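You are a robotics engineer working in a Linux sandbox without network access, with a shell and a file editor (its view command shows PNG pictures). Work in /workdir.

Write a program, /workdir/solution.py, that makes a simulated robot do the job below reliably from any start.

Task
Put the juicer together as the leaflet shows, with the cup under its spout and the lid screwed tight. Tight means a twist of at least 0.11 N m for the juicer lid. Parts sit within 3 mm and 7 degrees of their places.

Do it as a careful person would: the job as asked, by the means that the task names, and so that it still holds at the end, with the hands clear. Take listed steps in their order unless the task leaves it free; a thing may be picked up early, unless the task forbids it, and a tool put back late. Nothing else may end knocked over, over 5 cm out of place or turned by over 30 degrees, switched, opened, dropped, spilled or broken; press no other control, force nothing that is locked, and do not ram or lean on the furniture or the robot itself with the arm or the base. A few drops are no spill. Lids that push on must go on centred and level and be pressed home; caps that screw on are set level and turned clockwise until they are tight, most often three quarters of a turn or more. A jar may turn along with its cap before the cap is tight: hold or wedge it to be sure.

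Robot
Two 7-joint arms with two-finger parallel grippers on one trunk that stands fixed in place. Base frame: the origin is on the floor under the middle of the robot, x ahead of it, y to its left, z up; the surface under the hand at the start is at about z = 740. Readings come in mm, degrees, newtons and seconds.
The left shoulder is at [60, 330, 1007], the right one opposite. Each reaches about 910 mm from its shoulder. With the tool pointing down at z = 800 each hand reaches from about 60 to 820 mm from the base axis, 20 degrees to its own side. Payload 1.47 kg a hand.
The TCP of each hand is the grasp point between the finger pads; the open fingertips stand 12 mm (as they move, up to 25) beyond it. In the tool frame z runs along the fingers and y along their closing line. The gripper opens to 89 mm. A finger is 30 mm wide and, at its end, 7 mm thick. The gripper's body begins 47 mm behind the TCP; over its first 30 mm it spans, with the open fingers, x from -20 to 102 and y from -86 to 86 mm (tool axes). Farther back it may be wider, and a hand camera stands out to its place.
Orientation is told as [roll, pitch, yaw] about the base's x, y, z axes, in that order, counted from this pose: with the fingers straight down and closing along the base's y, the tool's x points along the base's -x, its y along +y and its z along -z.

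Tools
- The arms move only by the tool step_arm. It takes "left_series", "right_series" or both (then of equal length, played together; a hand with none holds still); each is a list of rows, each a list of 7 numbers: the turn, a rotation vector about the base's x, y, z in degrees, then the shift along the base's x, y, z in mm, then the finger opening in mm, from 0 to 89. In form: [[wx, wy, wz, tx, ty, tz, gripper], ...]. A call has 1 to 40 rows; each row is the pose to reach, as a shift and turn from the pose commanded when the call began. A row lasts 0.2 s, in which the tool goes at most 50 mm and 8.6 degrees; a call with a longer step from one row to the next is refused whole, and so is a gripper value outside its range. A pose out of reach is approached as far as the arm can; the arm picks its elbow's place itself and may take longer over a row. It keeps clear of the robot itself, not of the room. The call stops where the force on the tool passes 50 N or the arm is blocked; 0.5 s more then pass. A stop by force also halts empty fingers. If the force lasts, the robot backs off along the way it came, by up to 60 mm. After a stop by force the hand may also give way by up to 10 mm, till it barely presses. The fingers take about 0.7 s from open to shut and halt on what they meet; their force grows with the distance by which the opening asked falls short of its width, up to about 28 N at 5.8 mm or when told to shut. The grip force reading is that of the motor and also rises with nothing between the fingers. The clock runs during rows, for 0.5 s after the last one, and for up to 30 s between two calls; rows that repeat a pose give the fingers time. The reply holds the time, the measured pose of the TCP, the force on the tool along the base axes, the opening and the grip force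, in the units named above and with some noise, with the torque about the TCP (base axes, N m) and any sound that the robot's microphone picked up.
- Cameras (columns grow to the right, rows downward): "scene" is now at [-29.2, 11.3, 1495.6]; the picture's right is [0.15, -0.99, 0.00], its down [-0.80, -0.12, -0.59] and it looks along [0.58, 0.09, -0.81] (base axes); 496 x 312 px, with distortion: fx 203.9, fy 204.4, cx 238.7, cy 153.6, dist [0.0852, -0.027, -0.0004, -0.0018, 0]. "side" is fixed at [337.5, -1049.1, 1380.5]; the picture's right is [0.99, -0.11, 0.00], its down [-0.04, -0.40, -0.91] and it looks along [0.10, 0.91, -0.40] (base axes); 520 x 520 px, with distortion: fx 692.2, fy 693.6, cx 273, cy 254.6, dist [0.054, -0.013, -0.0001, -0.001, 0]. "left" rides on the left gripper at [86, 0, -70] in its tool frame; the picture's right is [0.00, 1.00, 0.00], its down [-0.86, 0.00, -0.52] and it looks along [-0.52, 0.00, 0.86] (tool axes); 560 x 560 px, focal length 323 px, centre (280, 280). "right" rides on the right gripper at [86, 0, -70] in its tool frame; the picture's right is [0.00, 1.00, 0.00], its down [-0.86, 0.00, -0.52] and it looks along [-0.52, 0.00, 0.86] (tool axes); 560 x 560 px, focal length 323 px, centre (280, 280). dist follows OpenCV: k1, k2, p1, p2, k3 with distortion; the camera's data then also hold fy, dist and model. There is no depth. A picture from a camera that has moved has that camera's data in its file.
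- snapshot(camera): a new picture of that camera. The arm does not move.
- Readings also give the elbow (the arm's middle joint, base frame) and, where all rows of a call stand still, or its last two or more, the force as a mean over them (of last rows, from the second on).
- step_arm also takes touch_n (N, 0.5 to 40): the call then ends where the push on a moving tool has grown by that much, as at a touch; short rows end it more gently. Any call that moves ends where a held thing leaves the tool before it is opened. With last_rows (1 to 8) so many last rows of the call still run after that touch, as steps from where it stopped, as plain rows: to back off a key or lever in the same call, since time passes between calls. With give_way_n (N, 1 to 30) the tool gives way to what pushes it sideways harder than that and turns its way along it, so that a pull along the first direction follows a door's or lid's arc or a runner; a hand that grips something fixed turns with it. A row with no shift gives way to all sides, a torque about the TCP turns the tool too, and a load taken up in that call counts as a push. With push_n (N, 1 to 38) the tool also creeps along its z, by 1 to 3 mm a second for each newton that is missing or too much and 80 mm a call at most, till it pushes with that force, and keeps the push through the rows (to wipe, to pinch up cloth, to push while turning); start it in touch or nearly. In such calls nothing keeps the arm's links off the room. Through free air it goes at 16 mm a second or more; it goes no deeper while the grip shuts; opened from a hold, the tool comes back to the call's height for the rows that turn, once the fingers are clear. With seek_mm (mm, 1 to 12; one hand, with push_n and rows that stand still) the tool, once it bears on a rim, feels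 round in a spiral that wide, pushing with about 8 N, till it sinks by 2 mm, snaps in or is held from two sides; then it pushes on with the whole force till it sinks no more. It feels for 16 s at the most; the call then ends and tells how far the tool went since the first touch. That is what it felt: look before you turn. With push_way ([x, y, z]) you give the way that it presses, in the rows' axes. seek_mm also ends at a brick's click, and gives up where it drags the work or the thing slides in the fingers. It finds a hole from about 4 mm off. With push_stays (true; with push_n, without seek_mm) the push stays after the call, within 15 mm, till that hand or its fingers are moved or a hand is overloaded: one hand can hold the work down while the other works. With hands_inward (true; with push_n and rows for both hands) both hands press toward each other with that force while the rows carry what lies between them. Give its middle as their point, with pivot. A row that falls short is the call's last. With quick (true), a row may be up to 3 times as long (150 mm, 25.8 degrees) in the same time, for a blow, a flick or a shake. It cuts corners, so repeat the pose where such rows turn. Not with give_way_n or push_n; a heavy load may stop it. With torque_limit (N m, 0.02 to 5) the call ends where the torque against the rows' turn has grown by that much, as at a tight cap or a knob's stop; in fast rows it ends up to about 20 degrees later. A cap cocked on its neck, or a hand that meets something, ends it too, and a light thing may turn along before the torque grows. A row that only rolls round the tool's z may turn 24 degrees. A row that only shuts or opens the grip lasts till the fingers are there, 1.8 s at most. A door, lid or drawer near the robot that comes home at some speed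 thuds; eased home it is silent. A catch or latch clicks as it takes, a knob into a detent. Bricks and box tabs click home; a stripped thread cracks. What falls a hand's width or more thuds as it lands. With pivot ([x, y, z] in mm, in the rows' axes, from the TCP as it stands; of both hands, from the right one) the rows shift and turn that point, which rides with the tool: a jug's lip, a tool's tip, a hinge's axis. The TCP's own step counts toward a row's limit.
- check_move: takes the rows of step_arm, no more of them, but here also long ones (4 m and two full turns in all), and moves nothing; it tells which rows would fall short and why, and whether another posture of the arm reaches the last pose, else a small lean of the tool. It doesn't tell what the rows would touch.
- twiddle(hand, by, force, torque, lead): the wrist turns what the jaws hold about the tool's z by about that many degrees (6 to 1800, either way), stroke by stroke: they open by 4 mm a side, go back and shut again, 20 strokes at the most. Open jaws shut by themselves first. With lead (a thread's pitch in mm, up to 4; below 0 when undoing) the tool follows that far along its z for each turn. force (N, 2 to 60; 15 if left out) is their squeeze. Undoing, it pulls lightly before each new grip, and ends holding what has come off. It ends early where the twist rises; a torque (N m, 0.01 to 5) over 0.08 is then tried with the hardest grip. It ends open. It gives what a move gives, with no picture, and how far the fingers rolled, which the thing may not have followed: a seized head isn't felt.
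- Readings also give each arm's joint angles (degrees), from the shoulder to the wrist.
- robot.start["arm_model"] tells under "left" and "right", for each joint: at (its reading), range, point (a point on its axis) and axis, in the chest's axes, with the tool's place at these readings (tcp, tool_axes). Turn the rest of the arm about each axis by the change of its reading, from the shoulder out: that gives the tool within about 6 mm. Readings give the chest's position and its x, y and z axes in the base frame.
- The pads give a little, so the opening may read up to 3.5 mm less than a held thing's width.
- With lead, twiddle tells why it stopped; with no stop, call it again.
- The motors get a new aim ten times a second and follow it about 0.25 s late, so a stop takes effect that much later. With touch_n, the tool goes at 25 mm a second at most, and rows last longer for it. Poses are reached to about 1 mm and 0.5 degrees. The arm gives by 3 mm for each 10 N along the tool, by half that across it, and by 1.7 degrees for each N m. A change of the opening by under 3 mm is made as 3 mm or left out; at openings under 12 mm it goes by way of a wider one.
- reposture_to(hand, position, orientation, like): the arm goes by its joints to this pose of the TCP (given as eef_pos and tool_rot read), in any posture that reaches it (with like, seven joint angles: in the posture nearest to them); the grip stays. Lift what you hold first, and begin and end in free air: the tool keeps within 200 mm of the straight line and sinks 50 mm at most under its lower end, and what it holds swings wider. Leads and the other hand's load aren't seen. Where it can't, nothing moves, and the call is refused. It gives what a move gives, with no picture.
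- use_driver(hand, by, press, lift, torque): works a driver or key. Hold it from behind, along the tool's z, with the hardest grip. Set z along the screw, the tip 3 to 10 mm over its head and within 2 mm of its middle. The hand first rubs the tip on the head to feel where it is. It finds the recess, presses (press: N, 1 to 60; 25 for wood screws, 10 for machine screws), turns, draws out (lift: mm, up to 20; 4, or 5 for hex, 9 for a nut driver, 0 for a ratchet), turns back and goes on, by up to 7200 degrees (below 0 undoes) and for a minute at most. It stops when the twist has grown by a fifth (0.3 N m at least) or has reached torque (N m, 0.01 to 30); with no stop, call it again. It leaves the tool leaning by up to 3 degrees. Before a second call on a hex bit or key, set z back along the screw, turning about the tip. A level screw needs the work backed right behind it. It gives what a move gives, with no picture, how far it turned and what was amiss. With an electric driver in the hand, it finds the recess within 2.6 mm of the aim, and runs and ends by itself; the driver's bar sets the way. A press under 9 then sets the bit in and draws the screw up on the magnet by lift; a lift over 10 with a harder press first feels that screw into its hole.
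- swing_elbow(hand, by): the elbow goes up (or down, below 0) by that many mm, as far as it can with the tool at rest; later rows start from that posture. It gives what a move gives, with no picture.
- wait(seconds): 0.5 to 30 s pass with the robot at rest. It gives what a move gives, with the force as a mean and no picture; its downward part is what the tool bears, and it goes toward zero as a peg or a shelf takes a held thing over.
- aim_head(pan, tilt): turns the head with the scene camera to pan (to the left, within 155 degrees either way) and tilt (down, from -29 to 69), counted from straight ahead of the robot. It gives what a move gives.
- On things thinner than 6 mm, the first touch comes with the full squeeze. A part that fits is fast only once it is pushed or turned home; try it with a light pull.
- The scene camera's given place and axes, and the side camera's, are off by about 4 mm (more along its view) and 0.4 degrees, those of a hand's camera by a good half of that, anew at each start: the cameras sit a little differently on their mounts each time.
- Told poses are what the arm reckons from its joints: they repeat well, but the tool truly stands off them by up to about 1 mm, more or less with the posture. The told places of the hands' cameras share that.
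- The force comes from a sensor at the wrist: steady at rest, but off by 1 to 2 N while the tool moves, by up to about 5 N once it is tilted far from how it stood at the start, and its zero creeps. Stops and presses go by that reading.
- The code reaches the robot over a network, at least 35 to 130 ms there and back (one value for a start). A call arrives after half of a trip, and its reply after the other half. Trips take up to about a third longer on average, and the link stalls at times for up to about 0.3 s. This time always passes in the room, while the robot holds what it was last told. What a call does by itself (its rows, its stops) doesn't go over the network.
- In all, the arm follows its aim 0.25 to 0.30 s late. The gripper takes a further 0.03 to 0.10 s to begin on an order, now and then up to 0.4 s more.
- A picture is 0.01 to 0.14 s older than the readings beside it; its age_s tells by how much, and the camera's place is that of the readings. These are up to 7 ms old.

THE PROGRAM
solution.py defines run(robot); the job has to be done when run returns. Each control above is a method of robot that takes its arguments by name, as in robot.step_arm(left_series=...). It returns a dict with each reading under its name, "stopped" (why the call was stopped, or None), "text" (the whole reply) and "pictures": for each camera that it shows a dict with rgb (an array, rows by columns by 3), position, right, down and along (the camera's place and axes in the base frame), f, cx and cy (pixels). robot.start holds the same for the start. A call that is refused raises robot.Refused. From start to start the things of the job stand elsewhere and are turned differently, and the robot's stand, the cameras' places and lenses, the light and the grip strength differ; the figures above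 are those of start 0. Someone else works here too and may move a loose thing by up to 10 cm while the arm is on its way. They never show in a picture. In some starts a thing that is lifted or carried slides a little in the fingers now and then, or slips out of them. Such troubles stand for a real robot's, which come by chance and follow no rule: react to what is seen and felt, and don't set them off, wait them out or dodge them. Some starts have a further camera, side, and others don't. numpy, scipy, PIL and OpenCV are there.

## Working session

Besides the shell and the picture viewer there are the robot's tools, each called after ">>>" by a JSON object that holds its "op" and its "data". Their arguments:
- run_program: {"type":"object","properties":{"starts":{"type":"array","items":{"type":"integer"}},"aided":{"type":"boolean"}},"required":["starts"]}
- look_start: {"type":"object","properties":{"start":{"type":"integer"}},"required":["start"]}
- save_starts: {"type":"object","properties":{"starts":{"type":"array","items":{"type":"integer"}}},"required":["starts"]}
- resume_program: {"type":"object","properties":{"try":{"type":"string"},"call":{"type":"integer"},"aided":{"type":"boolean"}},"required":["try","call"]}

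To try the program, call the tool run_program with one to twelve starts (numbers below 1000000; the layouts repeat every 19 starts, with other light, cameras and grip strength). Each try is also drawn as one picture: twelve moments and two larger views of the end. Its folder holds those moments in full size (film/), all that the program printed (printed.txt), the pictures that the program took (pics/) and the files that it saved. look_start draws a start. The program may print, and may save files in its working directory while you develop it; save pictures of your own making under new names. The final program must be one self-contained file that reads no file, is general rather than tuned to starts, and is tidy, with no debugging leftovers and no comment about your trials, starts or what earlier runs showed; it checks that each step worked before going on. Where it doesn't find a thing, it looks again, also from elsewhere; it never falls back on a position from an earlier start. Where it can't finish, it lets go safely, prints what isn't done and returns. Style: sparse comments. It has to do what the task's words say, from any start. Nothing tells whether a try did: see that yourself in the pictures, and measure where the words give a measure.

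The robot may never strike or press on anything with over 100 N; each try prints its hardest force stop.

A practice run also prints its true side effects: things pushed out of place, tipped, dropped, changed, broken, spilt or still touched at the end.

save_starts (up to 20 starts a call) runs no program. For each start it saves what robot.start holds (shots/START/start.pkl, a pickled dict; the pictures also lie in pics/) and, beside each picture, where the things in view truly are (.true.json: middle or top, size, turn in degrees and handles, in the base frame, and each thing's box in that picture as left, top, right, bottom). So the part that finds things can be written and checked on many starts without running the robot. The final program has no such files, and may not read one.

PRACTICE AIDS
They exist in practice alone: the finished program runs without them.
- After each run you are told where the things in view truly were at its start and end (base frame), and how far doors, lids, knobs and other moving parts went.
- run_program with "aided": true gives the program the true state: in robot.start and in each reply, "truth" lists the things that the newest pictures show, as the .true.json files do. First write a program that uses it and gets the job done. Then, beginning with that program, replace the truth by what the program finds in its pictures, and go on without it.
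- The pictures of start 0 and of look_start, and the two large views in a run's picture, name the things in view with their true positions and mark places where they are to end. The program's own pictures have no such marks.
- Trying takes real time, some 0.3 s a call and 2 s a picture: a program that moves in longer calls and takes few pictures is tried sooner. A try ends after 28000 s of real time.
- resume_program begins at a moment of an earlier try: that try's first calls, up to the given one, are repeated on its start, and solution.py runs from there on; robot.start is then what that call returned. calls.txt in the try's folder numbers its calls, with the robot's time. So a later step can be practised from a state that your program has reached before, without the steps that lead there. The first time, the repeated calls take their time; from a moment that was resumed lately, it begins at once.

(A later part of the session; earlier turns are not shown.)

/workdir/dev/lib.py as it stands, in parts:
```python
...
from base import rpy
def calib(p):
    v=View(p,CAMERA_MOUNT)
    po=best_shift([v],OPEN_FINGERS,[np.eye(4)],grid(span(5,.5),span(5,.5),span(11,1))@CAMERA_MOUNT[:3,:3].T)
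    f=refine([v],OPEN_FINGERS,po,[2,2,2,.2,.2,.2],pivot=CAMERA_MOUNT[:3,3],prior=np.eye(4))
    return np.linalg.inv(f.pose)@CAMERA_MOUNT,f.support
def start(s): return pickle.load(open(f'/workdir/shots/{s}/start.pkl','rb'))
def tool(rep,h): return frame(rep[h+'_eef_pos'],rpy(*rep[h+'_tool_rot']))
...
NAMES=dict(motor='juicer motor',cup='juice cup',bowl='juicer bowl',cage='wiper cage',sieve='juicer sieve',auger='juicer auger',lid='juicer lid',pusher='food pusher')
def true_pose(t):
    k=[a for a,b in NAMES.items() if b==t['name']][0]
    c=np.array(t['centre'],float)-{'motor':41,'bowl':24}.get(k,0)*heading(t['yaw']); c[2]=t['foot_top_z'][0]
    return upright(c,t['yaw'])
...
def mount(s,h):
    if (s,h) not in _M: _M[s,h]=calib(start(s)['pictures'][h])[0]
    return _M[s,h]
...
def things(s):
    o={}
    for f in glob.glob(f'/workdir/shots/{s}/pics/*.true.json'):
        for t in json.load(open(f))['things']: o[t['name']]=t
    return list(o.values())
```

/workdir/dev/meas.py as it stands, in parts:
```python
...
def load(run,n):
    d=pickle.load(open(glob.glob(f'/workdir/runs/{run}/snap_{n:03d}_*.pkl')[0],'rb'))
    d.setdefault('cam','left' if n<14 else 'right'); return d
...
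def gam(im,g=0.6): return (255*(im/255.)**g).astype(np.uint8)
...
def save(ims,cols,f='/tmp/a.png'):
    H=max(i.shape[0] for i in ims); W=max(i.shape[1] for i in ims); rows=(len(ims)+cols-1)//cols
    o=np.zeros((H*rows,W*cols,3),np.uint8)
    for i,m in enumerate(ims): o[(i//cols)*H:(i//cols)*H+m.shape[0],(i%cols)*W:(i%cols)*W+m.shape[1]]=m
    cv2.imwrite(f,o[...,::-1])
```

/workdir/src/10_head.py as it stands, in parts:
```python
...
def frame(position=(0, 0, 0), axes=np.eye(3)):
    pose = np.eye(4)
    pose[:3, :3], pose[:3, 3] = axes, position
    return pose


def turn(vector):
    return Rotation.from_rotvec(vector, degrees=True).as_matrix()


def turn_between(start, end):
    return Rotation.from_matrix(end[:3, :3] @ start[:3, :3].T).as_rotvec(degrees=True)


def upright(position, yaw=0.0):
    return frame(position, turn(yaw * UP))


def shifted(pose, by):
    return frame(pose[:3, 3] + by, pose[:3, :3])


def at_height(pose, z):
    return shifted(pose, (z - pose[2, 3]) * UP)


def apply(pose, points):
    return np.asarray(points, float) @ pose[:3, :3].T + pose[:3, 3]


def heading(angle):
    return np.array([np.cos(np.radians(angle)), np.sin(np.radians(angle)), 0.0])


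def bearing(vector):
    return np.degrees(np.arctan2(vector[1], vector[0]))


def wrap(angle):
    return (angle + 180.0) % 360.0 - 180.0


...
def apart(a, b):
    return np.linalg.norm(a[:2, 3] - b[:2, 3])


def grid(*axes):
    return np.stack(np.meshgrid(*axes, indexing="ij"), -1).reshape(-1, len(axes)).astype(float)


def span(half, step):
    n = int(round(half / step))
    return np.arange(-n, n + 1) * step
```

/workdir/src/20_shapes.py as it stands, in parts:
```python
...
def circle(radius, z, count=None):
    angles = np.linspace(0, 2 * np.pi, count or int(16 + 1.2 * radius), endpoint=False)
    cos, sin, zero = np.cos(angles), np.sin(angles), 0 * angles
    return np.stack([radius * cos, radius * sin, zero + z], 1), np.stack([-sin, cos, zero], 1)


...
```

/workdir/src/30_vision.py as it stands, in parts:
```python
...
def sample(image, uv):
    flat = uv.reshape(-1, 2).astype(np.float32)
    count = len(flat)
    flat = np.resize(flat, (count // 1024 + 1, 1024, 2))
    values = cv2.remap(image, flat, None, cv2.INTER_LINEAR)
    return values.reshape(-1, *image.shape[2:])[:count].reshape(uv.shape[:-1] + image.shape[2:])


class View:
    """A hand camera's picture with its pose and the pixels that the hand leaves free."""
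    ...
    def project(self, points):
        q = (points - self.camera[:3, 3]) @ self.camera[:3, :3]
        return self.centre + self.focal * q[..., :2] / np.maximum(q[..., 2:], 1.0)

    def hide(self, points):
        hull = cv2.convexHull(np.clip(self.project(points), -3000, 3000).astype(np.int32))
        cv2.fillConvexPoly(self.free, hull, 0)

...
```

View /tmp/a.png

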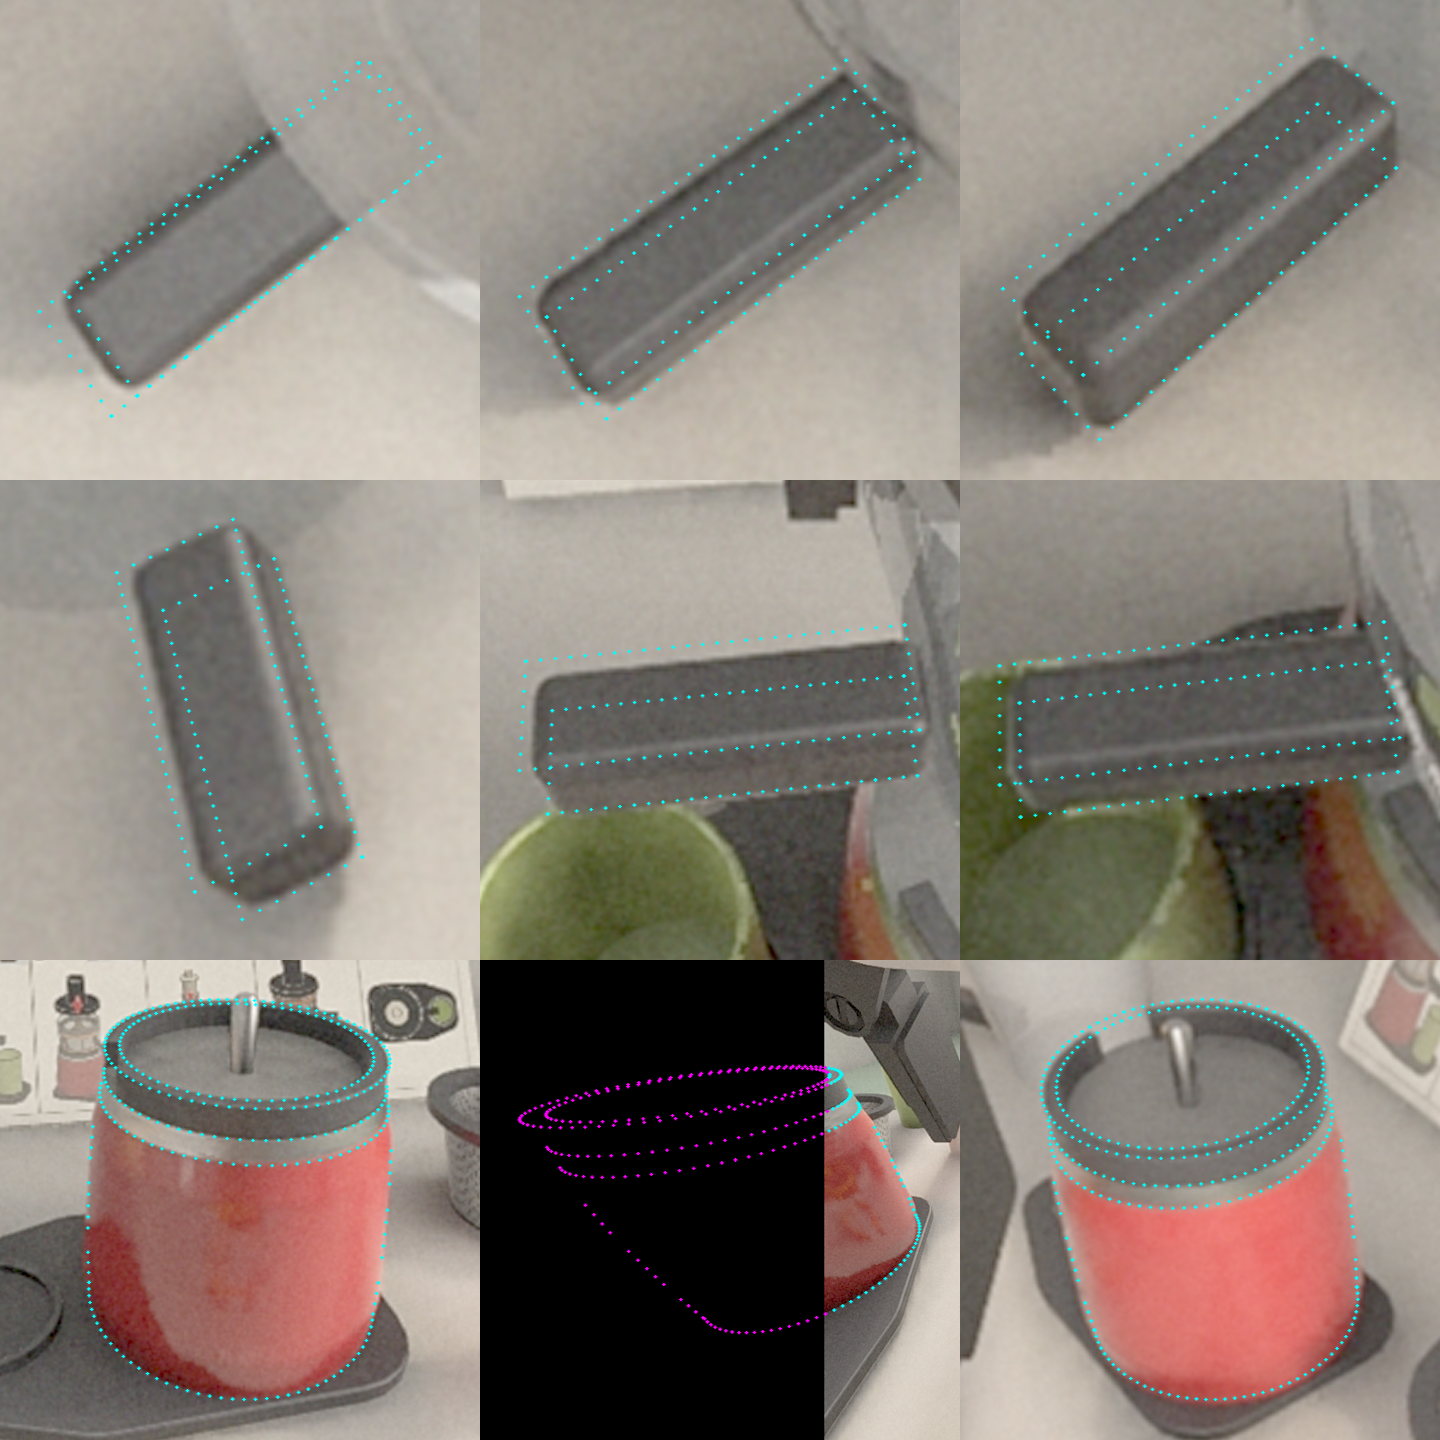

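```bash
cd /workdir && cat > /tmp/t6.py <<'E'
exec(open('/workdir/dev/lib.py').read())
PATCH=dict(motor=(50,54,131),cup=(0,24,85),bowl=(10,50,84),cage=(46,48.5,56),sieve=(43,51,67),auger=(0,20,35),lid=(28,58,12),pusher=(0,24,70))
st={k:[] for k in PATCH}; med=[]; M={}
for s in range(59):
    d=start(s); T={k:true_pose(t) for k,b in NAMES.items() for t in things(s) if t['name']==b}
    for h in HANDS:
        M[s,h]=mount(s,h); v=View(d['pictures'][h],tool(d,h)@M[s,h])
        for sg in(1,-1): v.hide(apply(tool(d,h),grid([-17,20],sg*np.array([43.,62]),[-45,13])))
        v.free[490:]=0
        g=np.median(v.rgb[v.free>0],0); med.append(g)
        for k,(a,b,z) in PATCH.items():
            if k not in T: continue
            P=np.vstack([circle(r,z,24)[0] for r in np.linspace(a,b,4)]); uv=v.project(apply(T[k],P))
            if sample(v.free,uv).min()<1: continue
            c=np.median(sample(v.rgb,uv),0)/g; st[k].append([c.mean(),np.log(c[0]/c[1]),np.log(c[1]/c[2])])
pickle.dump(M,open('/workdir/dev/mounts.pkl','wb'))
med=np.array(med); print('median',np.percentile(med.mean(1),[0,5,50,95,100]),np.percentile(np.log(med[:,0]/med[:,1]),[0,50,100]),np.percentile(np.log(med[:,1]/med[:,2]),[0,50,100]))
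for k,a in st.items():
    print(k,len(a),*[np.percentile(np.array(a)[:,i],[0,5,50,95,100]).round(2) for i in range(3)])
E
python /tmp/t6.py; sed -i "s#^_M={}#_M=pickle.load(open('/workdir/dev/mounts.pkl','rb'))#" dev/lib.py
```

```text
median [104.33333588 110.56666451 133.5        159.10000076 171.        ] [-0.15201624  0.02174027  0.15180606] [-0.01379333  0.08540664  0.19259308]
motor 39 [0.32 0.34 0.38 0.49 0.59] [-0.08 -0.05 -0.02  0.02  0.04] [-0.09 -0.09 -0.07 -0.03  0.01]
cup 50 [0.16 0.23 0.36 0.44 0.45] [-0.34 -0.26 -0.19 -0.12 -0.1 ] [0.62 0.67 0.79 1.   1.18]
bowl 27 [0.69 0.75 0.82 0.92 0.99] [-0.06 -0.05 -0.04 -0.02 -0.02] [-0.04 -0.03 -0.02 -0.01 -0.  ]
cage 59 [0.81 0.83 0.95 1.06 1.23] [0.36 0.4  0.51 0.55 0.58] [0.35 0.41 0.56 0.74 0.83]
sieve 62 [0.29 0.3  0.33 0.39 0.46] [-0.05 -0.03  0.01  0.05  0.08] [-0.12 -0.11 -0.08 -0.05  0.02]
auger 58 [0.34 0.37 0.47 0.6  0.66] [0.23 0.25 0.32 0.38 0.4 ] [0.16 0.25 0.33 0.43 0.48]
lid 64 [0.29 0.32 0.39 0.55 0.58] [-0.08 -0.03  0.    0.05  0.07] [-0.12 -0.11 -0.07 -0.04 -0.02]
pusher 66 [1.07 1.11 1.39 1.7  1.84] [-0.07 -0.02  0.03  0.06  0.11] [-0.07 -0.05 -0.01  0.02  0.03]
```

```bash
cd /workdir && cat > src/20_shapes.py <<'E'
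# ---------------------------------------------------------------- shapes
# A shape gives the edges that show from an eye in its own frame, as points and their tangents.

def mirrored(segments):
    segments = np.reshape(segments, (-1, 2, 3))
    return np.vstack([segments, segments * [1, -1, 1]])


def circle(radius, z, count=None):
    angles = np.linspace(0, 2 * np.pi, count or int(16 + 1.2 * radius), endpoint=False)
    cos, sin, zero = np.cos(angles), np.sin(angles), 0 * angles
    return np.stack([radius * cos, radius * sin, zero + z], 1), np.stack([-sin, cos, zero], 1)


def line(start, end, spacing):
    length = np.linalg.norm(end - start)
    count = max(2, int(length / spacing))
    return np.linspace(start, end, 2 * count + 1)[1::2], np.tile((end - start) / length, (count, 1))


def joined(pieces):
    return tuple(np.vstack(column) for column in zip(*pieces))


class Wires:
    """Straight edges."""

    def __init__(self, segments, spacing):
        self.points, self.tangents = joined(line(start, end, spacing) for start, end in segments)

    def edges(self, eye):
        return self.points, self.tangents

    def covers(self, points, eye):
        return np.zeros(len(points), bool)


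class Slab(Wires):
    """A convex plate, given by one half of its outline."""

    def __init__(self, corners, bottom, top, spacing):
        super().__init__(mirrored([[*a, 0, *b, 0] for a, b in zip(corners, corners[1:])]), spacing)
        self.bottom, self.top = bottom, top
        self.outward = np.cross(self.tangents, UP)
        self.outward *= np.sign(((self.points - self.points.mean(0)) * self.outward).sum(1, keepdims=True))

    def edges(self, eye):
        facing = ((eye - self.points) * self.outward).sum(1, keepdims=True) > 0
        return self.points + np.where(facing, self.bottom, self.top) * UP, self.tangents


class Turned:
    """A body of revolution: its outer profile and its rings as (radius, height) pairs."""

    def __init__(self, profile, rings, sides=(), opaque=True):
        self.profile, self.opaque = np.array(profile, float), opaque
        self.radius, self.height = self.profile.max(0)
        self.sides = [self.profile[i:i + 2] for i in sides]
        self.rings = [circle(*ring) for ring in rings]
        self.cloud = np.vstack([circle(r, z, 24)[0] for r, z in self.profile])

    def covers(self, points, eye):
        """Whether the body stands between each of the points and the eye."""
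        heights = np.linspace(np.maximum(points[:, 2] + 1.5, 0), self.height, 30, axis=1)
        way = (heights - points[:, 2:]) / np.maximum(eye[2] - points[:, 2:], 1.0)
        ray = points[:, None] + way[..., None] * (eye - points)[:, None]
        limit = np.interp(heights, self.profile[:, 1], self.profile[:, 0]) - 0.1
        return (np.hypot(ray[..., 0], ray[..., 1]) < limit).any(1) & (points[:, 2] < self.height - 1.5)

    def edges(self, eye):
        pieces = list(self.rings)
        for (r0, z0), (r1, z1) in self.sides:
            cos = (r0 + (r1 - r0) * (eye[2] - z0) / (z1 - z0)) / max(np.hypot(*eye[:2]), 1.0)
            for side in (-1, 1) if abs(cos) < 0.9 else ():
                out = heading(bearing(eye) + side * np.degrees(np.arccos(cos)))
                pieces.append(line(r0 * out + z0 * UP, r1 * out + z1 * UP, 6))
        points, tangents = joined(pieces)
        shown = ~self.covers(points, eye) if self.opaque else slice(None)
        return points[shown], tangents[shown]


class Group:
    """Shapes that hide one another, each with its offset."""

    def __init__(self, *members):
        self.members = [(shape, np.array(offset, float)) for shape, offset in members]

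    def covers(self, points, eye, apart_from=None):
        covered = np.zeros(len(points), bool)
        for shape, offset in self.members:
            if shape is not apart_from:
                covered |= shape.covers(points - offset, eye - offset)
        return covered

    def edges(self, eye):
        pieces = []
        for shape, offset in self.members:
            points, tangents = shape.edges(eye - offset)
            shown = ~self.covers(points + offset, eye, apart_from=shape)
            pieces.append((points[shown] + offset, tangents[shown]))
        return joined(pieces)
E
cat > src/25_parts.py <<'E'
# ---------------------------------------------------------------- the juicer's parts

@dataclass(frozen=True)
class Grip:
    tips: float                 # height of the holding fingertips over the part's foot
    ready: float                # openings: on the way in, as asked to hold, as read when holding
    hold: float
    width: float
    offset: float = 0.0         # of the TCP from the part's axis, along the closing line
    tilts: tuple = (0,)

    @property
    def inside(self):
        return self.hold > self.ready


@dataclass(frozen=True, eq=False)
class Part:
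    name: str
    body: Turned
    marks: tuple                # the rings that show best from above
    patch: tuple                # inner radius, outer radius and height of an evenly coloured area
    colour: tuple               # of that area against the table: brightness, red to green, green to blue
    seat: tuple = (0, 0, 0)     # its foot's place in the motor's frame
    grip: Grip = None
    key: Slab = None            # what shows which way it is turned

    @property
    def shape(self):
        return Group((self.body, (0, 0, 0)), (self.key, (0, 0, 0))) if self.key else self.body


MOTOR = Part(
    "motor",
    Turned([(64, 12), (64, 40), (62.5, 75), (60, 100), (57.2, 111.5), (55.4, 120), (54.9, 131.5)],
           [(54.9, 131.5), (49.1, 131.5), (55.5, 120), (57.3, 111.5), (64.2, 12.5)], sides=(0, 1, 2)),
    marks=((54.9, 131.5), (49.1, 131.5)), patch=(50, 54, 131), colour=(0.4, 0.98, 0.93),
    key=Slab([(-67.5, 0), (-67.5, 43), (-64.5, 55), (-55, 64.5), (-43, 67.3), (70, 67.3), (132, 45.8),
              (145, 37), (149.5, 24), (149.5, 0)], 1, 11.5, spacing=5))
CUP = Part(
    "cup",
    Turned([(28.3, 0), (28.5, 84.3)], [(28.6, 84.1), (26.3, 84.1), (28.4, 0)], sides=(0,)),
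    marks=((27.5, 84),), patch=(0, 24, 85), colour=(0.36, 0.83, 2.2), seat=(110, 0, 12),
    grip=Grip(tips=63, ready=85, hold=0, width=56, tilts=(0, -15, 15)))
BOWL = Part(
    "bowl",
    Turned([(47.8, 0), (56, 64), (56, 84)], [(56, 83.8), (52.8, 83.8), (45.2, 4.5), (47.8, 0.3)], opaque=False),
    marks=((55.5, 84), (45.5, 4)), patch=(10, 50, 84), colour=(0.82, 0.96, 0.98), seat=(0, 0, 120),
    grip=Grip(tips=66.5, ready=30, hold=0, width=4.8, offset=54.5),
    key=Slab([(54, 7.7), (102.8, 7.7), (102.8, 0)], 5.5, 17, spacing=2))
CAGE = Part(
    "cage",
    Turned([(42, 0), (49.3, 47), (49.3, 56)], [(49.3, 56), (45.3, 56), (45, 47.2), (39.7, 8.8), (39.7, 0.9)],
           opaque=False),
    marks=((49.3, 56), (45.3, 56)), patch=(46, 48.5, 56), colour=(0.95, 1.65, 1.75), seat=(0, 0, 125),
    grip=Grip(tips=49.7, ready=58, hold=80, width=80))
SIEVE = Part(
    "sieve",
    Turned([(27.6, 0), (43.5, 59.9), (51.7, 60), (51.9, 67)], [(52, 66.6), (41.9, 66.7), (51.7, 60), (27.7, 0.9)],
           sides=(0,)),
    marks=((52, 66.6), (41.9, 66.7)), patch=(43, 51, 67), colour=(0.33, 1.0, 0.92), seat=(0, 0, 125),
    grip=Grip(tips=61.2, ready=50, hold=72, width=72))
AUGER = Part(
    "auger",
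    Turned([(22, 0), (27.5, 12), (27.5, 27), (7.3, 59.8), (7.2, 76)], [(7.2, 76), (7.3, 59.8), (28, 25)],
           sides=(3,)),
    marks=((28, 25), (7.2, 76)), patch=(0, 20, 35), colour=(0.47, 1.38, 1.4), seat=(0, 0, 129),
    grip=Grip(tips=62.5, ready=45, hold=0, width=16))
LID = Part(
    "lid",
    Turned([(60.3, 0), (60.5, 12), (24.3, 14), (24.3, 86.6)],
           [(60.3, 0.1), (60.6, 11.5), (24.3, 86.4), (21.9, 86.6), (24.4, 14.2)], sides=(2,)),
    marks=((60.5, 6), (23.5, 86.5)), patch=(28, 58, 12), colour=(0.4, 1.0, 0.93), seat=(0, 0, 194),
    grip=Grip(tips=55.3, ready=80, hold=0, width=48.8))
PUSHER = Part(
    "pusher",
    Turned([(20.1, 0), (20.1, 65.3), (26.1, 65.4), (26.1, 70.5), (10.9, 73), (10.9, 91)],
           [(20.2, 1), (26.2, 65.4), (26.1, 70.1), (11, 73), (11, 90.3)], sides=(0, 4)),
    marks=((26.1, 68), (11, 90)), patch=(0, 24, 70), colour=(1.4, 1.03, 0.99), seat=(0, 0, 215),
    grip=Grip(tips=75.5, ready=50, hold=0, width=22, tilts=(0, -10, 10, -20, 20)))
STEPS = (CUP, BOWL, CAGE, SIEVE, AUGER, LID, PUSHER)
THINGS = (MOTOR, *STEPS)

OPEN_FINGERS = Wires(mirrored([
    [15.7, -52.4, -30.9, 15.6, -52.4, -10.2], [16.7, -50.7, -7.5, 16.7, -50.7, 6.1],
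    [16.9, -50.1, 8.1, 16.9, -45.5, 8.2], [11.0, -44.0, 9.8, -11.1, -43.9, 9.4],
    [-14.2, -44.3, 5.5, -14.5, -44.4, -26.3], [18.0, -54.2, -31.4, 17.6, -51.3, -30.4],
    [19.6, -56.6, -38.4, 19.3, -55.6, -34.9]]), spacing=1.2)
CAMERA_MOUNT = frame((85.66, 0, -70.43), turn((0, -31.14, 0)) @ turn((0, 0, 90)))
E
cat > src/30_vision.py <<'E'
# ---------------------------------------------------------------- fitting shapes to pictures

def sample(image, uv):
    flat = uv.reshape(-1, 2).astype(np.float32)
    count = len(flat)
    flat = np.resize(flat, (count // 1024 + 1, 1024, 2))
    values = cv2.remap(image, flat, None, cv2.INTER_LINEAR)
    return values.reshape(-1, *image.shape[2:])[:count].reshape(uv.shape[:-1] + image.shape[2:])


def gradients(image):
    return cv2.Sobel(image, cv2.CV_32F, 1, 0, scale=0.125), cv2.Sobel(image, cv2.CV_32F, 0, 1, scale=0.125)


@dataclass
class Fit:
    pose: np.ndarray
    support: float              # the share of the edge points in view that lie on an edge
    count: int                  # edge points in view


class View:
    """A hand camera's picture with its pose and the pixels that the hand leaves free."""

    def __init__(self, picture, camera):
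        self.camera = camera
        self.focal = picture["f"]
        self.centre = np.array([picture["cx"], picture["cy"]])
        self.rgb = np.asarray(picture["rgb"], np.float32)
        self.tone = cv2.GaussianBlur(np.sqrt(self.rgb + 4), (0, 0), 0.9)
        self.gx, self.gy = gradients(self.tone)
        self.faint = 3 * max(float(np.percentile(np.sqrt((self.gx ** 2 + self.gy ** 2).sum(2)), 30)), 0.015)
        self.free = np.zeros(self.rgb.shape[:2], np.float32)
        self.free[4:-4, 4:-4] = 1

    def project(self, points):
        q = (points - self.camera[:3, 3]) @ self.camera[:3, :3]
        return self.centre + self.focal * q[..., :2] / np.maximum(q[..., 2:], 1.0)

    def hide(self, points):
        hull = cv2.convexHull(np.clip(self.project(points), -3000, 3000).astype(np.int32))
        cv2.fillConvexPoly(self.free, hull, 0)

    def outline(self, shape, pose):
        """The shape's edges that this camera can see: points, and their normals in the picture."""
        points, tangents = shape.edges(apply(np.linalg.inv(pose), self.camera[:3, 3]))
        points = apply(pose, points)
        along = self.project(points + 0.2 * tangents @ pose[:3, :3].T) - self.project(points)
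        along /= np.linalg.norm(along, axis=1, keepdims=True) + 1e-9
        return points, along[:, ::-1] * [1, -1]

    def slope(self, uv, normal):
        return sample(self.gx, uv) * normal[..., :1] + sample(self.gy, uv) * normal[..., 1:]

    def agreement(self, uv, normal):
        """Near 1 where an edge runs across the normal, about 0 on plain ground and in clutter."""
        gx, gy = sample(self.gx, uv), sample(self.gy, uv)
        total = (gx ** 2 + gy ** 2).sum(-1)
        across = ((gx * normal[..., :1] + gy * normal[..., 1:]) ** 2).sum(-1)
        return (2 * across - total) / (total + self.faint ** 2)

    def nearest_edges(self, uv, normal, reach):
        """For each point, the offset along its normal to the likeliest edge, and a weight."""
        steps = span(reach + 1, 0.5)
        across = uv[:, None] + steps[:, None] * normal[:, None]
        along = (normal[:, ::-1] * [1, -1])[:, None]
        size = np.linalg.norm(sum(self.slope(across + k * along, normal[:, None]) for k in (-2, 0, 2)) / 3, axis=2)
        before, here, after = size[:, :-2], size[:, 1:-1], size[:, 2:]
        clear = here ** 2 / (here ** 2 + self.faint ** 2)
        merit = ((here > before) & (here >= after)) * clear * here ** 0.3 * np.exp(-2 * (steps[1:-1] / reach) ** 2)
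        pick = np.arange(len(uv)), merit.argmax(1)
        bend = np.minimum(before[pick] - 2 * here[pick] + after[pick], -1e-9)
        offset = steps[1:-1][pick[1]] + np.clip(0.25 * (before[pick] - after[pick]) / bend, -0.25, 0.25)
        return offset, clear[pick] * (merit[pick] > 0) * (sample(self.free, uv) > 0.99)

    def best_of(self, shape, poses, shifts):
        """The pose and shift at which the shape's edges meet the picture's edges best."""
        scores = []
        for pose in poses:
            points, normal = self.outline(shape, pose)
            stride = max(1, len(points) // 130)
            uv = self.project(points[::stride] + shifts[:, None])
            free = sample(self.free, uv)
            scores.append((self.agreement(uv, normal[::stride]) * free).sum(1) / (free.sum(1) + 20))
        i, j = np.unravel_index(np.argmax(scores), (len(poses), len(shifts)))
        return shifted(poses[i], shifts[j])

    def refine(self, shape, pose, spread, prior=None, pivot=(0, 0, 0), reaches=(4, 3, 2, 2, 1.5, 1.5)):
        """Fits the pose to the edges; spread is the room for the pivot's three shifts and three turns."""
        prior = pose if prior is None else prior
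        stiffness = np.diag(1 / np.maximum(spread, 1e-4) ** 2)
        for reach in reaches:
            centre = apply(pose, pivot)
            points, normal = self.outline(shape, pose)
            uv = self.project(points)
            offsets, weights = self.nearest_edges(uv, normal, reach)
            pull = np.stack([((self.project(points + 0.1 * e) - uv) * normal).sum(1) / 0.1 for e in np.eye(3)], 1)
            rows = np.hstack([pull, np.radians(np.cross(points - centre, pull))])
            drift = np.concatenate([centre - apply(prior, pivot), turn_between(prior, pose)])
            step = np.zeros(6)
            for _ in range(3):
                w = weights / (1 + ((offsets - rows @ step) / (0.3 * reach)) ** 2)
                step = np.linalg.solve(rows.T * w @ rows + stiffness, rows.T @ (w * offsets) - stiffness @ drift)
            pose = frame(centre + step[:3], turn(step[3:])) @ frame(-centre) @ pose
        count = int((sample(self.free, uv) > 0.99).sum())
        return Fit(pose, float(weights[np.abs(offsets - rows @ step) < 1.0].sum() / max(count, 1)), count)


def camera_mount(picture):
    """The hand camera's pose in the tool frame, from where the open fingers show in its picture."""
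    view = View(picture, CAMERA_MOUNT)
    shifts = grid(span(5, 0.5), span(5, 0.5), span(11, 1)) @ CAMERA_MOUNT[:3, :3].T
    fit = view.refine(OPEN_FINGERS, view.best_of(OPEN_FINGERS, [np.eye(4)], shifts), [2, 2, 2, 0.2, 0.2, 0.2],
                      prior=np.eye(4), pivot=CAMERA_MOUNT[:3, 3])
    return Fit(np.linalg.inv(fit.pose) @ CAMERA_MOUNT, fit.support, fit.count)


# ---------------------------------------------------------------- finding things

CELL = 2.0


def likeness(view, rgb, colour):
    rgb = (rgb + 2) / (np.median(view.rgb[::4, ::4][view.free[::4, ::4] > 0], axis=0) + 2)
    seen = np.stack([rgb.mean(-1), rgb[..., 0] / rgb[..., 1], rgb[..., 1] / rgb[..., 2]], -1)
    return np.exp(-0.5 * ((np.log(seen / colour) / [0.4, 0.17, 0.25]) ** 2).sum(-1)).astype(np.float32)


def evidence(view, part, places):
    """For a grid of places, how well the part's rings and colour would fit the picture there."""
    def annulus(inner, outer):
        steps = span(outer + 2 * CELL, CELL)
        x, y = np.meshgrid(steps, steps)
        radius = np.hypot(x, y)
        weight = np.exp(-((radius - np.clip(radius, inner, outer)) / CELL) ** 2)
        return weight / weight.sum(), np.arctan2(y, x)

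    def gather(field, kernel):
        return cv2.filter2D(field, -1, kernel, borderType=cv2.BORDER_CONSTANT)

    rings = 0
    for radius, z in part.marks:
        uv = view.project(places + z * UP)
        gx, gy = gradients(sample(view.tone, uv))
        scale = sample(view.free, uv) / ((gx ** 2 + gy ** 2).sum(2) + view.faint ** 2)
        weight, angle = annulus(radius, radius)
        rings += gather((gx ** 2 - gy ** 2).sum(2) * scale, weight * np.cos(2 * angle))
        rings += gather((2 * gx * gy).sum(2) * scale, weight * np.sin(2 * angle))
    inner, outer, z = part.patch
    uv = view.project(places + z * UP)
    colour = gather(likeness(view, sample(view.rgb, uv), part.colour) * sample(view.free, uv), annulus(inner, outer)[0])
    return np.maximum(rings, 0) / len(part.marks), np.maximum(colour, 0)


def find(view, part, centre, reach):
    """The likeliest upright pose of the part within reach of the centre, with a merit from 0 to 1."""
    xs, ys = (c + span(r + part.body.radius, CELL) for c, r in zip(centre[:2], reach))
    places = grid(xs, ys, [centre[2]]).reshape(len(xs), len(ys), 3)
    rings, colour = evidence(view, part, places)
    score = rings * colour
    best = 0.0, None
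    for _ in range(3):
        peak = np.unravel_index(score.argmax(), score.shape)
        if score[peak] < 0.04:
            break
        score[np.linalg.norm(places - places[peak], axis=2) < 12] = 0
        pose = view.best_of(part.body, [upright(places[peak])], grid(span(4, 1), span(4, 1), [0]))
        fit = view.refine(part.body, pose, [3, 3, 1, 0, 0, 0])
        merit = fit.support * colour[peak] ** 0.5
        if merit > best[0]:
            best = merit, fit.pose
    return best


def turn_to_key(view, shape, key, pose):
    """Turns the pose about its axis till the key fits, and tells how well it does."""
    poses = [pose @ upright((0, 0, 0), yaw) for yaw in range(0, 360, 2)]
    pose = view.best_of(shape, poses, np.zeros((1, 3)))
    return view.refine(shape, pose, [1, 1, 1, 0, 0, 3])
E
python - <<'E'
s=open('/workdir/dev/lib.py').read()
a=s.index('def calib(p):'); b=s.index('def start(s)')
s=s[:a]+'''def calib(p):
    f=camera_mount(p); return f.pose,f.support
PART={p.name:p for p in THINGS}
'''+s[b:]
open('/workdir/dev/lib.py','w').write(s)
E
cat > /tmp/t7.py <<'E'
exec(open('/workdir/dev/lib.py').read())
import time
R={k:[] for k in PART}; t0=time.time()
for s in range(0,59):
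    d=start(s); T={k:true_pose(t) for k,b in NAMES.items() for t in things(s) if t['name']==b}
    for h in HANDS:
        v=View(d['pictures'][h],tool(d,h)@mount(s,h))
        for sg in(1,-1): v.hide(apply(tool(d,h),grid([-17,20],sg*np.array([43.,62]),[-45,13])))
        v.free[490:]=0; v.free[440:,:130]=0; v.free[440:,430:]=0
        for k,p in PART.items():
            m,po=find(v,p,np.array([520,50,740.]),(340,600))
            vis=sample(v.free,v.project(apply(T[k],p.body.cloud))).mean()
            R[k].append((s,h,m,1e3 if po is None else apart(po,T[k]),vis,None if po is None else po[:2,3]))
pickle.dump(R,open('/tmp/R.pkl','wb')); print(time.time()-t0)
for k,a in R.items():
    ok=[e for e in a if e[3]<6]; full=[e for e in a if e[4]>.97]
    print(k,'full',len(full),'hit',sum(e[3]<6 for e in full),'merit',np.percentile([e[2] for e in full if e[3]<6],[0,10,50]).round(2),'err',np.percentile([e[3] for e in ok],[50,95,100]).round(1),'false',[(e[0],e[1][0],round(float(e[2]),2),int(e[3])) for e in sorted(a,key=lambda e:-e[2]) if e[3]>=6][:5],'miss',[(e[0],e[1][0]) for e in full if e[3]>=6])
E
python /tmp/t7.py
```

```text
146.3041970729828
motor full 50 hit 50 merit [0.5  0.65 0.7 ] err [1.  2.4 3.1] false [(37, 'r', 0.29, 6), (35, 'l', 0.25, 9), (57, 'r', 0.24, 7), (16, 'l', 0.23, 17), (56, 'l', 0.22, 7)] miss []
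cup full 50 hit 50 merit [0.34 0.39 0.54] err [1.6 4.1 5.5] false [(44, 'l', 0.47, 6), (1, 'l', 0.17, 125), (45, 'l', 0.14, 116), (30, 'r', 0.14, 246), (6, 'l', 0.13, 393)] miss []
bowl full 29 hit 29 merit [0.35 0.4  0.51] err [1.1 2.5 2.9] false [(14, 'r', 0.41, 602), (10, 'r', 0.39, 463), (41, 'r', 0.38, 506), (48, 'r', 0.37, 471), (22, 'r', 0.36, 500)] miss []
cage full 59 hit 59 merit [0.4  0.49 0.58] err [1.1 4.4 5.5] false [(49, 'r', 0.31, 6), (28, 'r', 0.26, 6), (7, 'l', 0.25, 6), (10, 'r', 0.24, 8), (9, 'r', 0.18, 6)] miss []
sieve full 62 hit 62 merit [0.68 0.69 0.79] err [1.8 3.5 5.3] false [(3, 'l', 0.36, 266), (5, 'l', 0.35, 201), (11, 'l', 0.33, 243), (49, 'l', 0.32, 333), (6, 'l', 0.31, 235)] miss []
auger full 53 hit 53 merit [0.45 0.52 0.62] err [1.  2.2 5.8] false [(24, 'l', 0.75, 6), (18, 'l', 0.48, 10), (9, 'l', 0.37, 15), (48, 'r', 0.36, 417), (32, 'l', 0.34, 9)] miss []
lid full 57 hit 57 merit [0.52 0.57 0.62] err [1.  2.2 2.4] false [(2, 'r', 0.45, 162), (18, 'l', 0.4, 332), (31, 'l', 0.37, 229), (37, 'r', 0.36, 266), (1, 'l', 0.36, 325)] miss []
pusher full 66 hit 66 merit [0.57 0.63 0.72] err [1.3 2.7 3.3] false [(58, 'l', 0.43, 565), (17, 'l', 0.42, 459), (1, 'l', 0.42, 540), (13, 'l', 0.42, 594), (11, 'l', 0.42, 488)] miss []
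```

```bash
cd /workdir && cat > src/40_arm.py <<'E'
# ---------------------------------------------------------------- the arms

SHOULDERS = {"left": np.array([60.0, 330.0, 1007.0]), "right": np.array([60.0, -330.0, 1007.0])}
MIRROR = {"left": 1, "right": -1}
UPPER_ARM, FOREARM = (293.0, 52.5), (342.5, 77.5)      # along the link, and across it
WRIST_BACK, WRIST_ASIDE = 247.0, 76.0
STRETCH = 640.0
OPEN = 89.0


def fingertip(gap):
    """How far the fingertips stand beyond the TCP."""
    return np.sqrt(55.0 ** 2 - (gap / 2 - 8.9) ** 2) - 30.0


def hand_blocks(gap):
    """Convex blocks, in the tool frame, that enclose what the hand's camera sees of the hand."""
    half, tip = gap / 2, fingertip(gap)
    finger = grid([-17, 19], [half - 2, half + 9], [tip - 46, tip + 1])
    knuckle = np.vstack([grid([-17, 22], [half - 2, half + 22], [tip - 41]),
                         grid([-17, 22], [half - 10, half + 48], [-50])])
    body = grid([-40, 32], [-90, 90], [-47])
    return [finger, knuckle, finger * [1, -1, 1], knuckle * [1, -1, 1], body]


def hand_points(gap):
    """Points on the underside of the hand, its camera and the wrist, in the tool frame."""
    half, tip = gap / 2, fingertip(gap)
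    side = np.vstack([grid([-15, 0, 15], [half + 8], [tip, tip - 20]),
                      grid([-20, 0, 20], [half + 22], [tip - 44]),
                      grid([-20, 0, 20], [max(half + 42, 56)], [-47])])
    return np.vstack([side, side * [1, -1, 1], grid(span(38, 19), span(44, 22), [-47]),
                      grid([55, 70, 85, 102], span(20, 20), [-54]),
                      *(circle(55, z, 12)[0] for z in (-90, -140, -190))])


def wrist(side, tool):
    """The wrist joint as seen from the shoulder, and the way from it to the tool's axis."""
    axis = tool[:3, 2]
    flange = tool[:3, 3] - WRIST_BACK * axis - SHOULDERS[side]
    out = heading(bearing(flange))
    out -= (out @ axis) * axis
    out /= np.linalg.norm(out)
    return flange - WRIST_ASIDE * out, out


def headroom(side, tool):
    """How much higher the tool could go; below zero it is out of reach."""
    joint = wrist(side, tool)[0]
    spare = STRETCH ** 2 - joint[0] ** 2 - joint[1] ** 2
    return np.sqrt(spare) - joint[2] if spare > 0 else -STRETCH


def roll(side, tool):
    out = wrist(side, tool)[1]
    return MIRROR[side] * bearing(out @ tool[:3, :2])


def posture(side, tool):
    """The joint angles with the elbow straight above the line from the shoulder to the wrist."""
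    joint = wrist(side, tool)[0]
    upper, fore, span_ = np.hypot(*UPPER_ARM), np.hypot(*FOREARM), np.linalg.norm(joint)
    cosines = [(a ** 2 + span_ ** 2 - b ** 2) / (2 * a * span_) for a, b in ((upper, fore), (fore, upper))]
    at_shoulder, at_wrist = np.degrees(np.arccos(np.clip(cosines, -1, 1)))
    slope = bearing((joint[2], np.hypot(*joint[:2])))
    lift, drop = slope - at_shoulder - bearing(UPPER_ARM), slope + at_wrist + bearing(FOREARM)
    pitch = bearing((tool[2, 2], tool[:3, 2] @ heading(bearing(joint)))) % 360
    return [-MIRROR[side] * bearing(joint), lift, 0.0, drop - lift, 0.0, pitch - drop, roll(side, tool)]


def straight(start, end, step, turn_step=7.5, spin=0.0):
    """Poses from start to end; spin is the part of the turn that is made about the vertical."""
    rest = turn_between(start, upright((0, 0, 0), -spin) @ end)
    shift = (end - start)[:3, 3]
    count = int(max(np.linalg.norm(shift) / step, (abs(spin) + np.linalg.norm(rest)) / turn_step)) + 1
    return [frame(start[:3, 3] + s * shift, turn(s * spin * UP) @ turn(s * rest) @ start[:3, :3])
            for s in np.linspace(0, 1, count + 1)[1:]]


def crossing(side, start, end, height, start_roll, step=30.0):
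    """Poses from over start to over end at the height, or as high as the arm gets, within the wrist's range."""
    swing = wrap(bearing(wrist(side, end)[0]) - bearing(wrist(side, start)[0]))
    spin = wrap(bearing(end[:3, 0]) - bearing(start[:3, 0]))
    spin += 360 * round((MIRROR[side] * (roll(side, end) - start_roll) + swing - spin) / 360)
    level = [at_height(start, height)] + straight(at_height(start, height), at_height(end, height), step, spin=spin)
    corners = [shifted(pose, min(headroom(side, pose), 0) * UP) for pose in level]
    return corners[:1] + [pose for a, b in zip(corners, corners[1:]) for pose in straight(a, b, 1.3 * step, 8)]
E
cat > /tmp/t8.py <<'E'
exec(open('/workdir/dev/lib.py').read())
ims=[]
for n in (1,3,8,10,13,15,18,20,23,28,33,35):
    v=view('009_start15',n)
    for b in hand_blocks(v.gap): v.hide(apply(v.tool,b))
    im=meas.gam(v.rgb.astype(np.uint8),.6).copy(); c,_=cv2.findContours(v.free.astype(np.uint8),cv2.RETR_LIST,cv2.CHAIN_APPROX_NONE); cv2.drawContours(im,c,-1,(0,255,255),1)
    ims.append(im[260:]); r=meas.load('009_start15',n)['rep']; h=v.hand
    print(h,r[h+'_joint angles'],np.round(posture(h,v.tool),1),round(headroom(h,v.tool)))
meas.save(ims,3)
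print([fingertip(g).round(1) for g in (88.8,56,22,4.8)])
E
python /tmp/t8.py
```

```text
right [118.8, -26.3, -112.1, 115.0, -28.7, 58.0, -119.4] [   0.2   11.2    0.   116.3    0.    52.6 -139.9] 347
right [174.2, -51.8, -112.3, 95.3, -51.0, 69.0, -27.8] [ 44.2  28.2   0.   98.6   0.   53.  -57.8] 303
left [47.2, 11.6, -13.3, 98.7, 2.8, 69.9, -142.4] [  35.2   11.2    0.    98.8    0.    69.9 -140.4] 216
left [45.7, 11.0, -11.8, 95.0, 2.2, 74.3, -142.6] [  35.2   10.7    0.    95.     0.    74.2 -140.9] 188
left [45.9, 18.4, -8.0, 85.7, 2.7, 76.2, -132.2] [  39.4   18.3    0.    85.7    0.    76.1 -130.5] 154
left [46.4, 18.3, -8.7, 81.7, 2.8, 80.1, -132.3] [  39.4   18.2    0.    81.7    0.    80.  -130.5] 130
right [155.0, -59.5, -76.1, 88.3, -59.2, 103.0, -109.4] [  34.2   10.4    0.    93.1    0.    76.6 -145.9] 175
right [155.9, -58.1, -75.7, 86.0, -58.2, 104.4, -110.1] [  34.3   10.4    0.    90.5    0.    79.2 -145.9] 159
left [40.4, 18.6, -1.4, 81.1, 0.6, 80.6, -130.9] [  39.4   18.6    0.    81.     0.    80.6 -130.6] 127
right [154.1, -55.3, -79.4, 88.6, -55.1, 99.7, -111.1] [  34.4   10.5    0.    92.8    0.    76.8 -145.7] 174
right [68.8, 75.4, -137.8, 67.1, 92.8, 139.3, 175.2] [  34.6   13.4    0.    73.5    0.    93.6 -146.3] 79
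right [71.3, 71.7, -132.8, 66.7, 86.9, 135.7, 175.6] [  34.1   13.1    0.    73.     0.    94.1 -146.3] 77
[np.float64(12.0), np.float64(21.6), np.float64(25.0), np.float64(24.6)]
```

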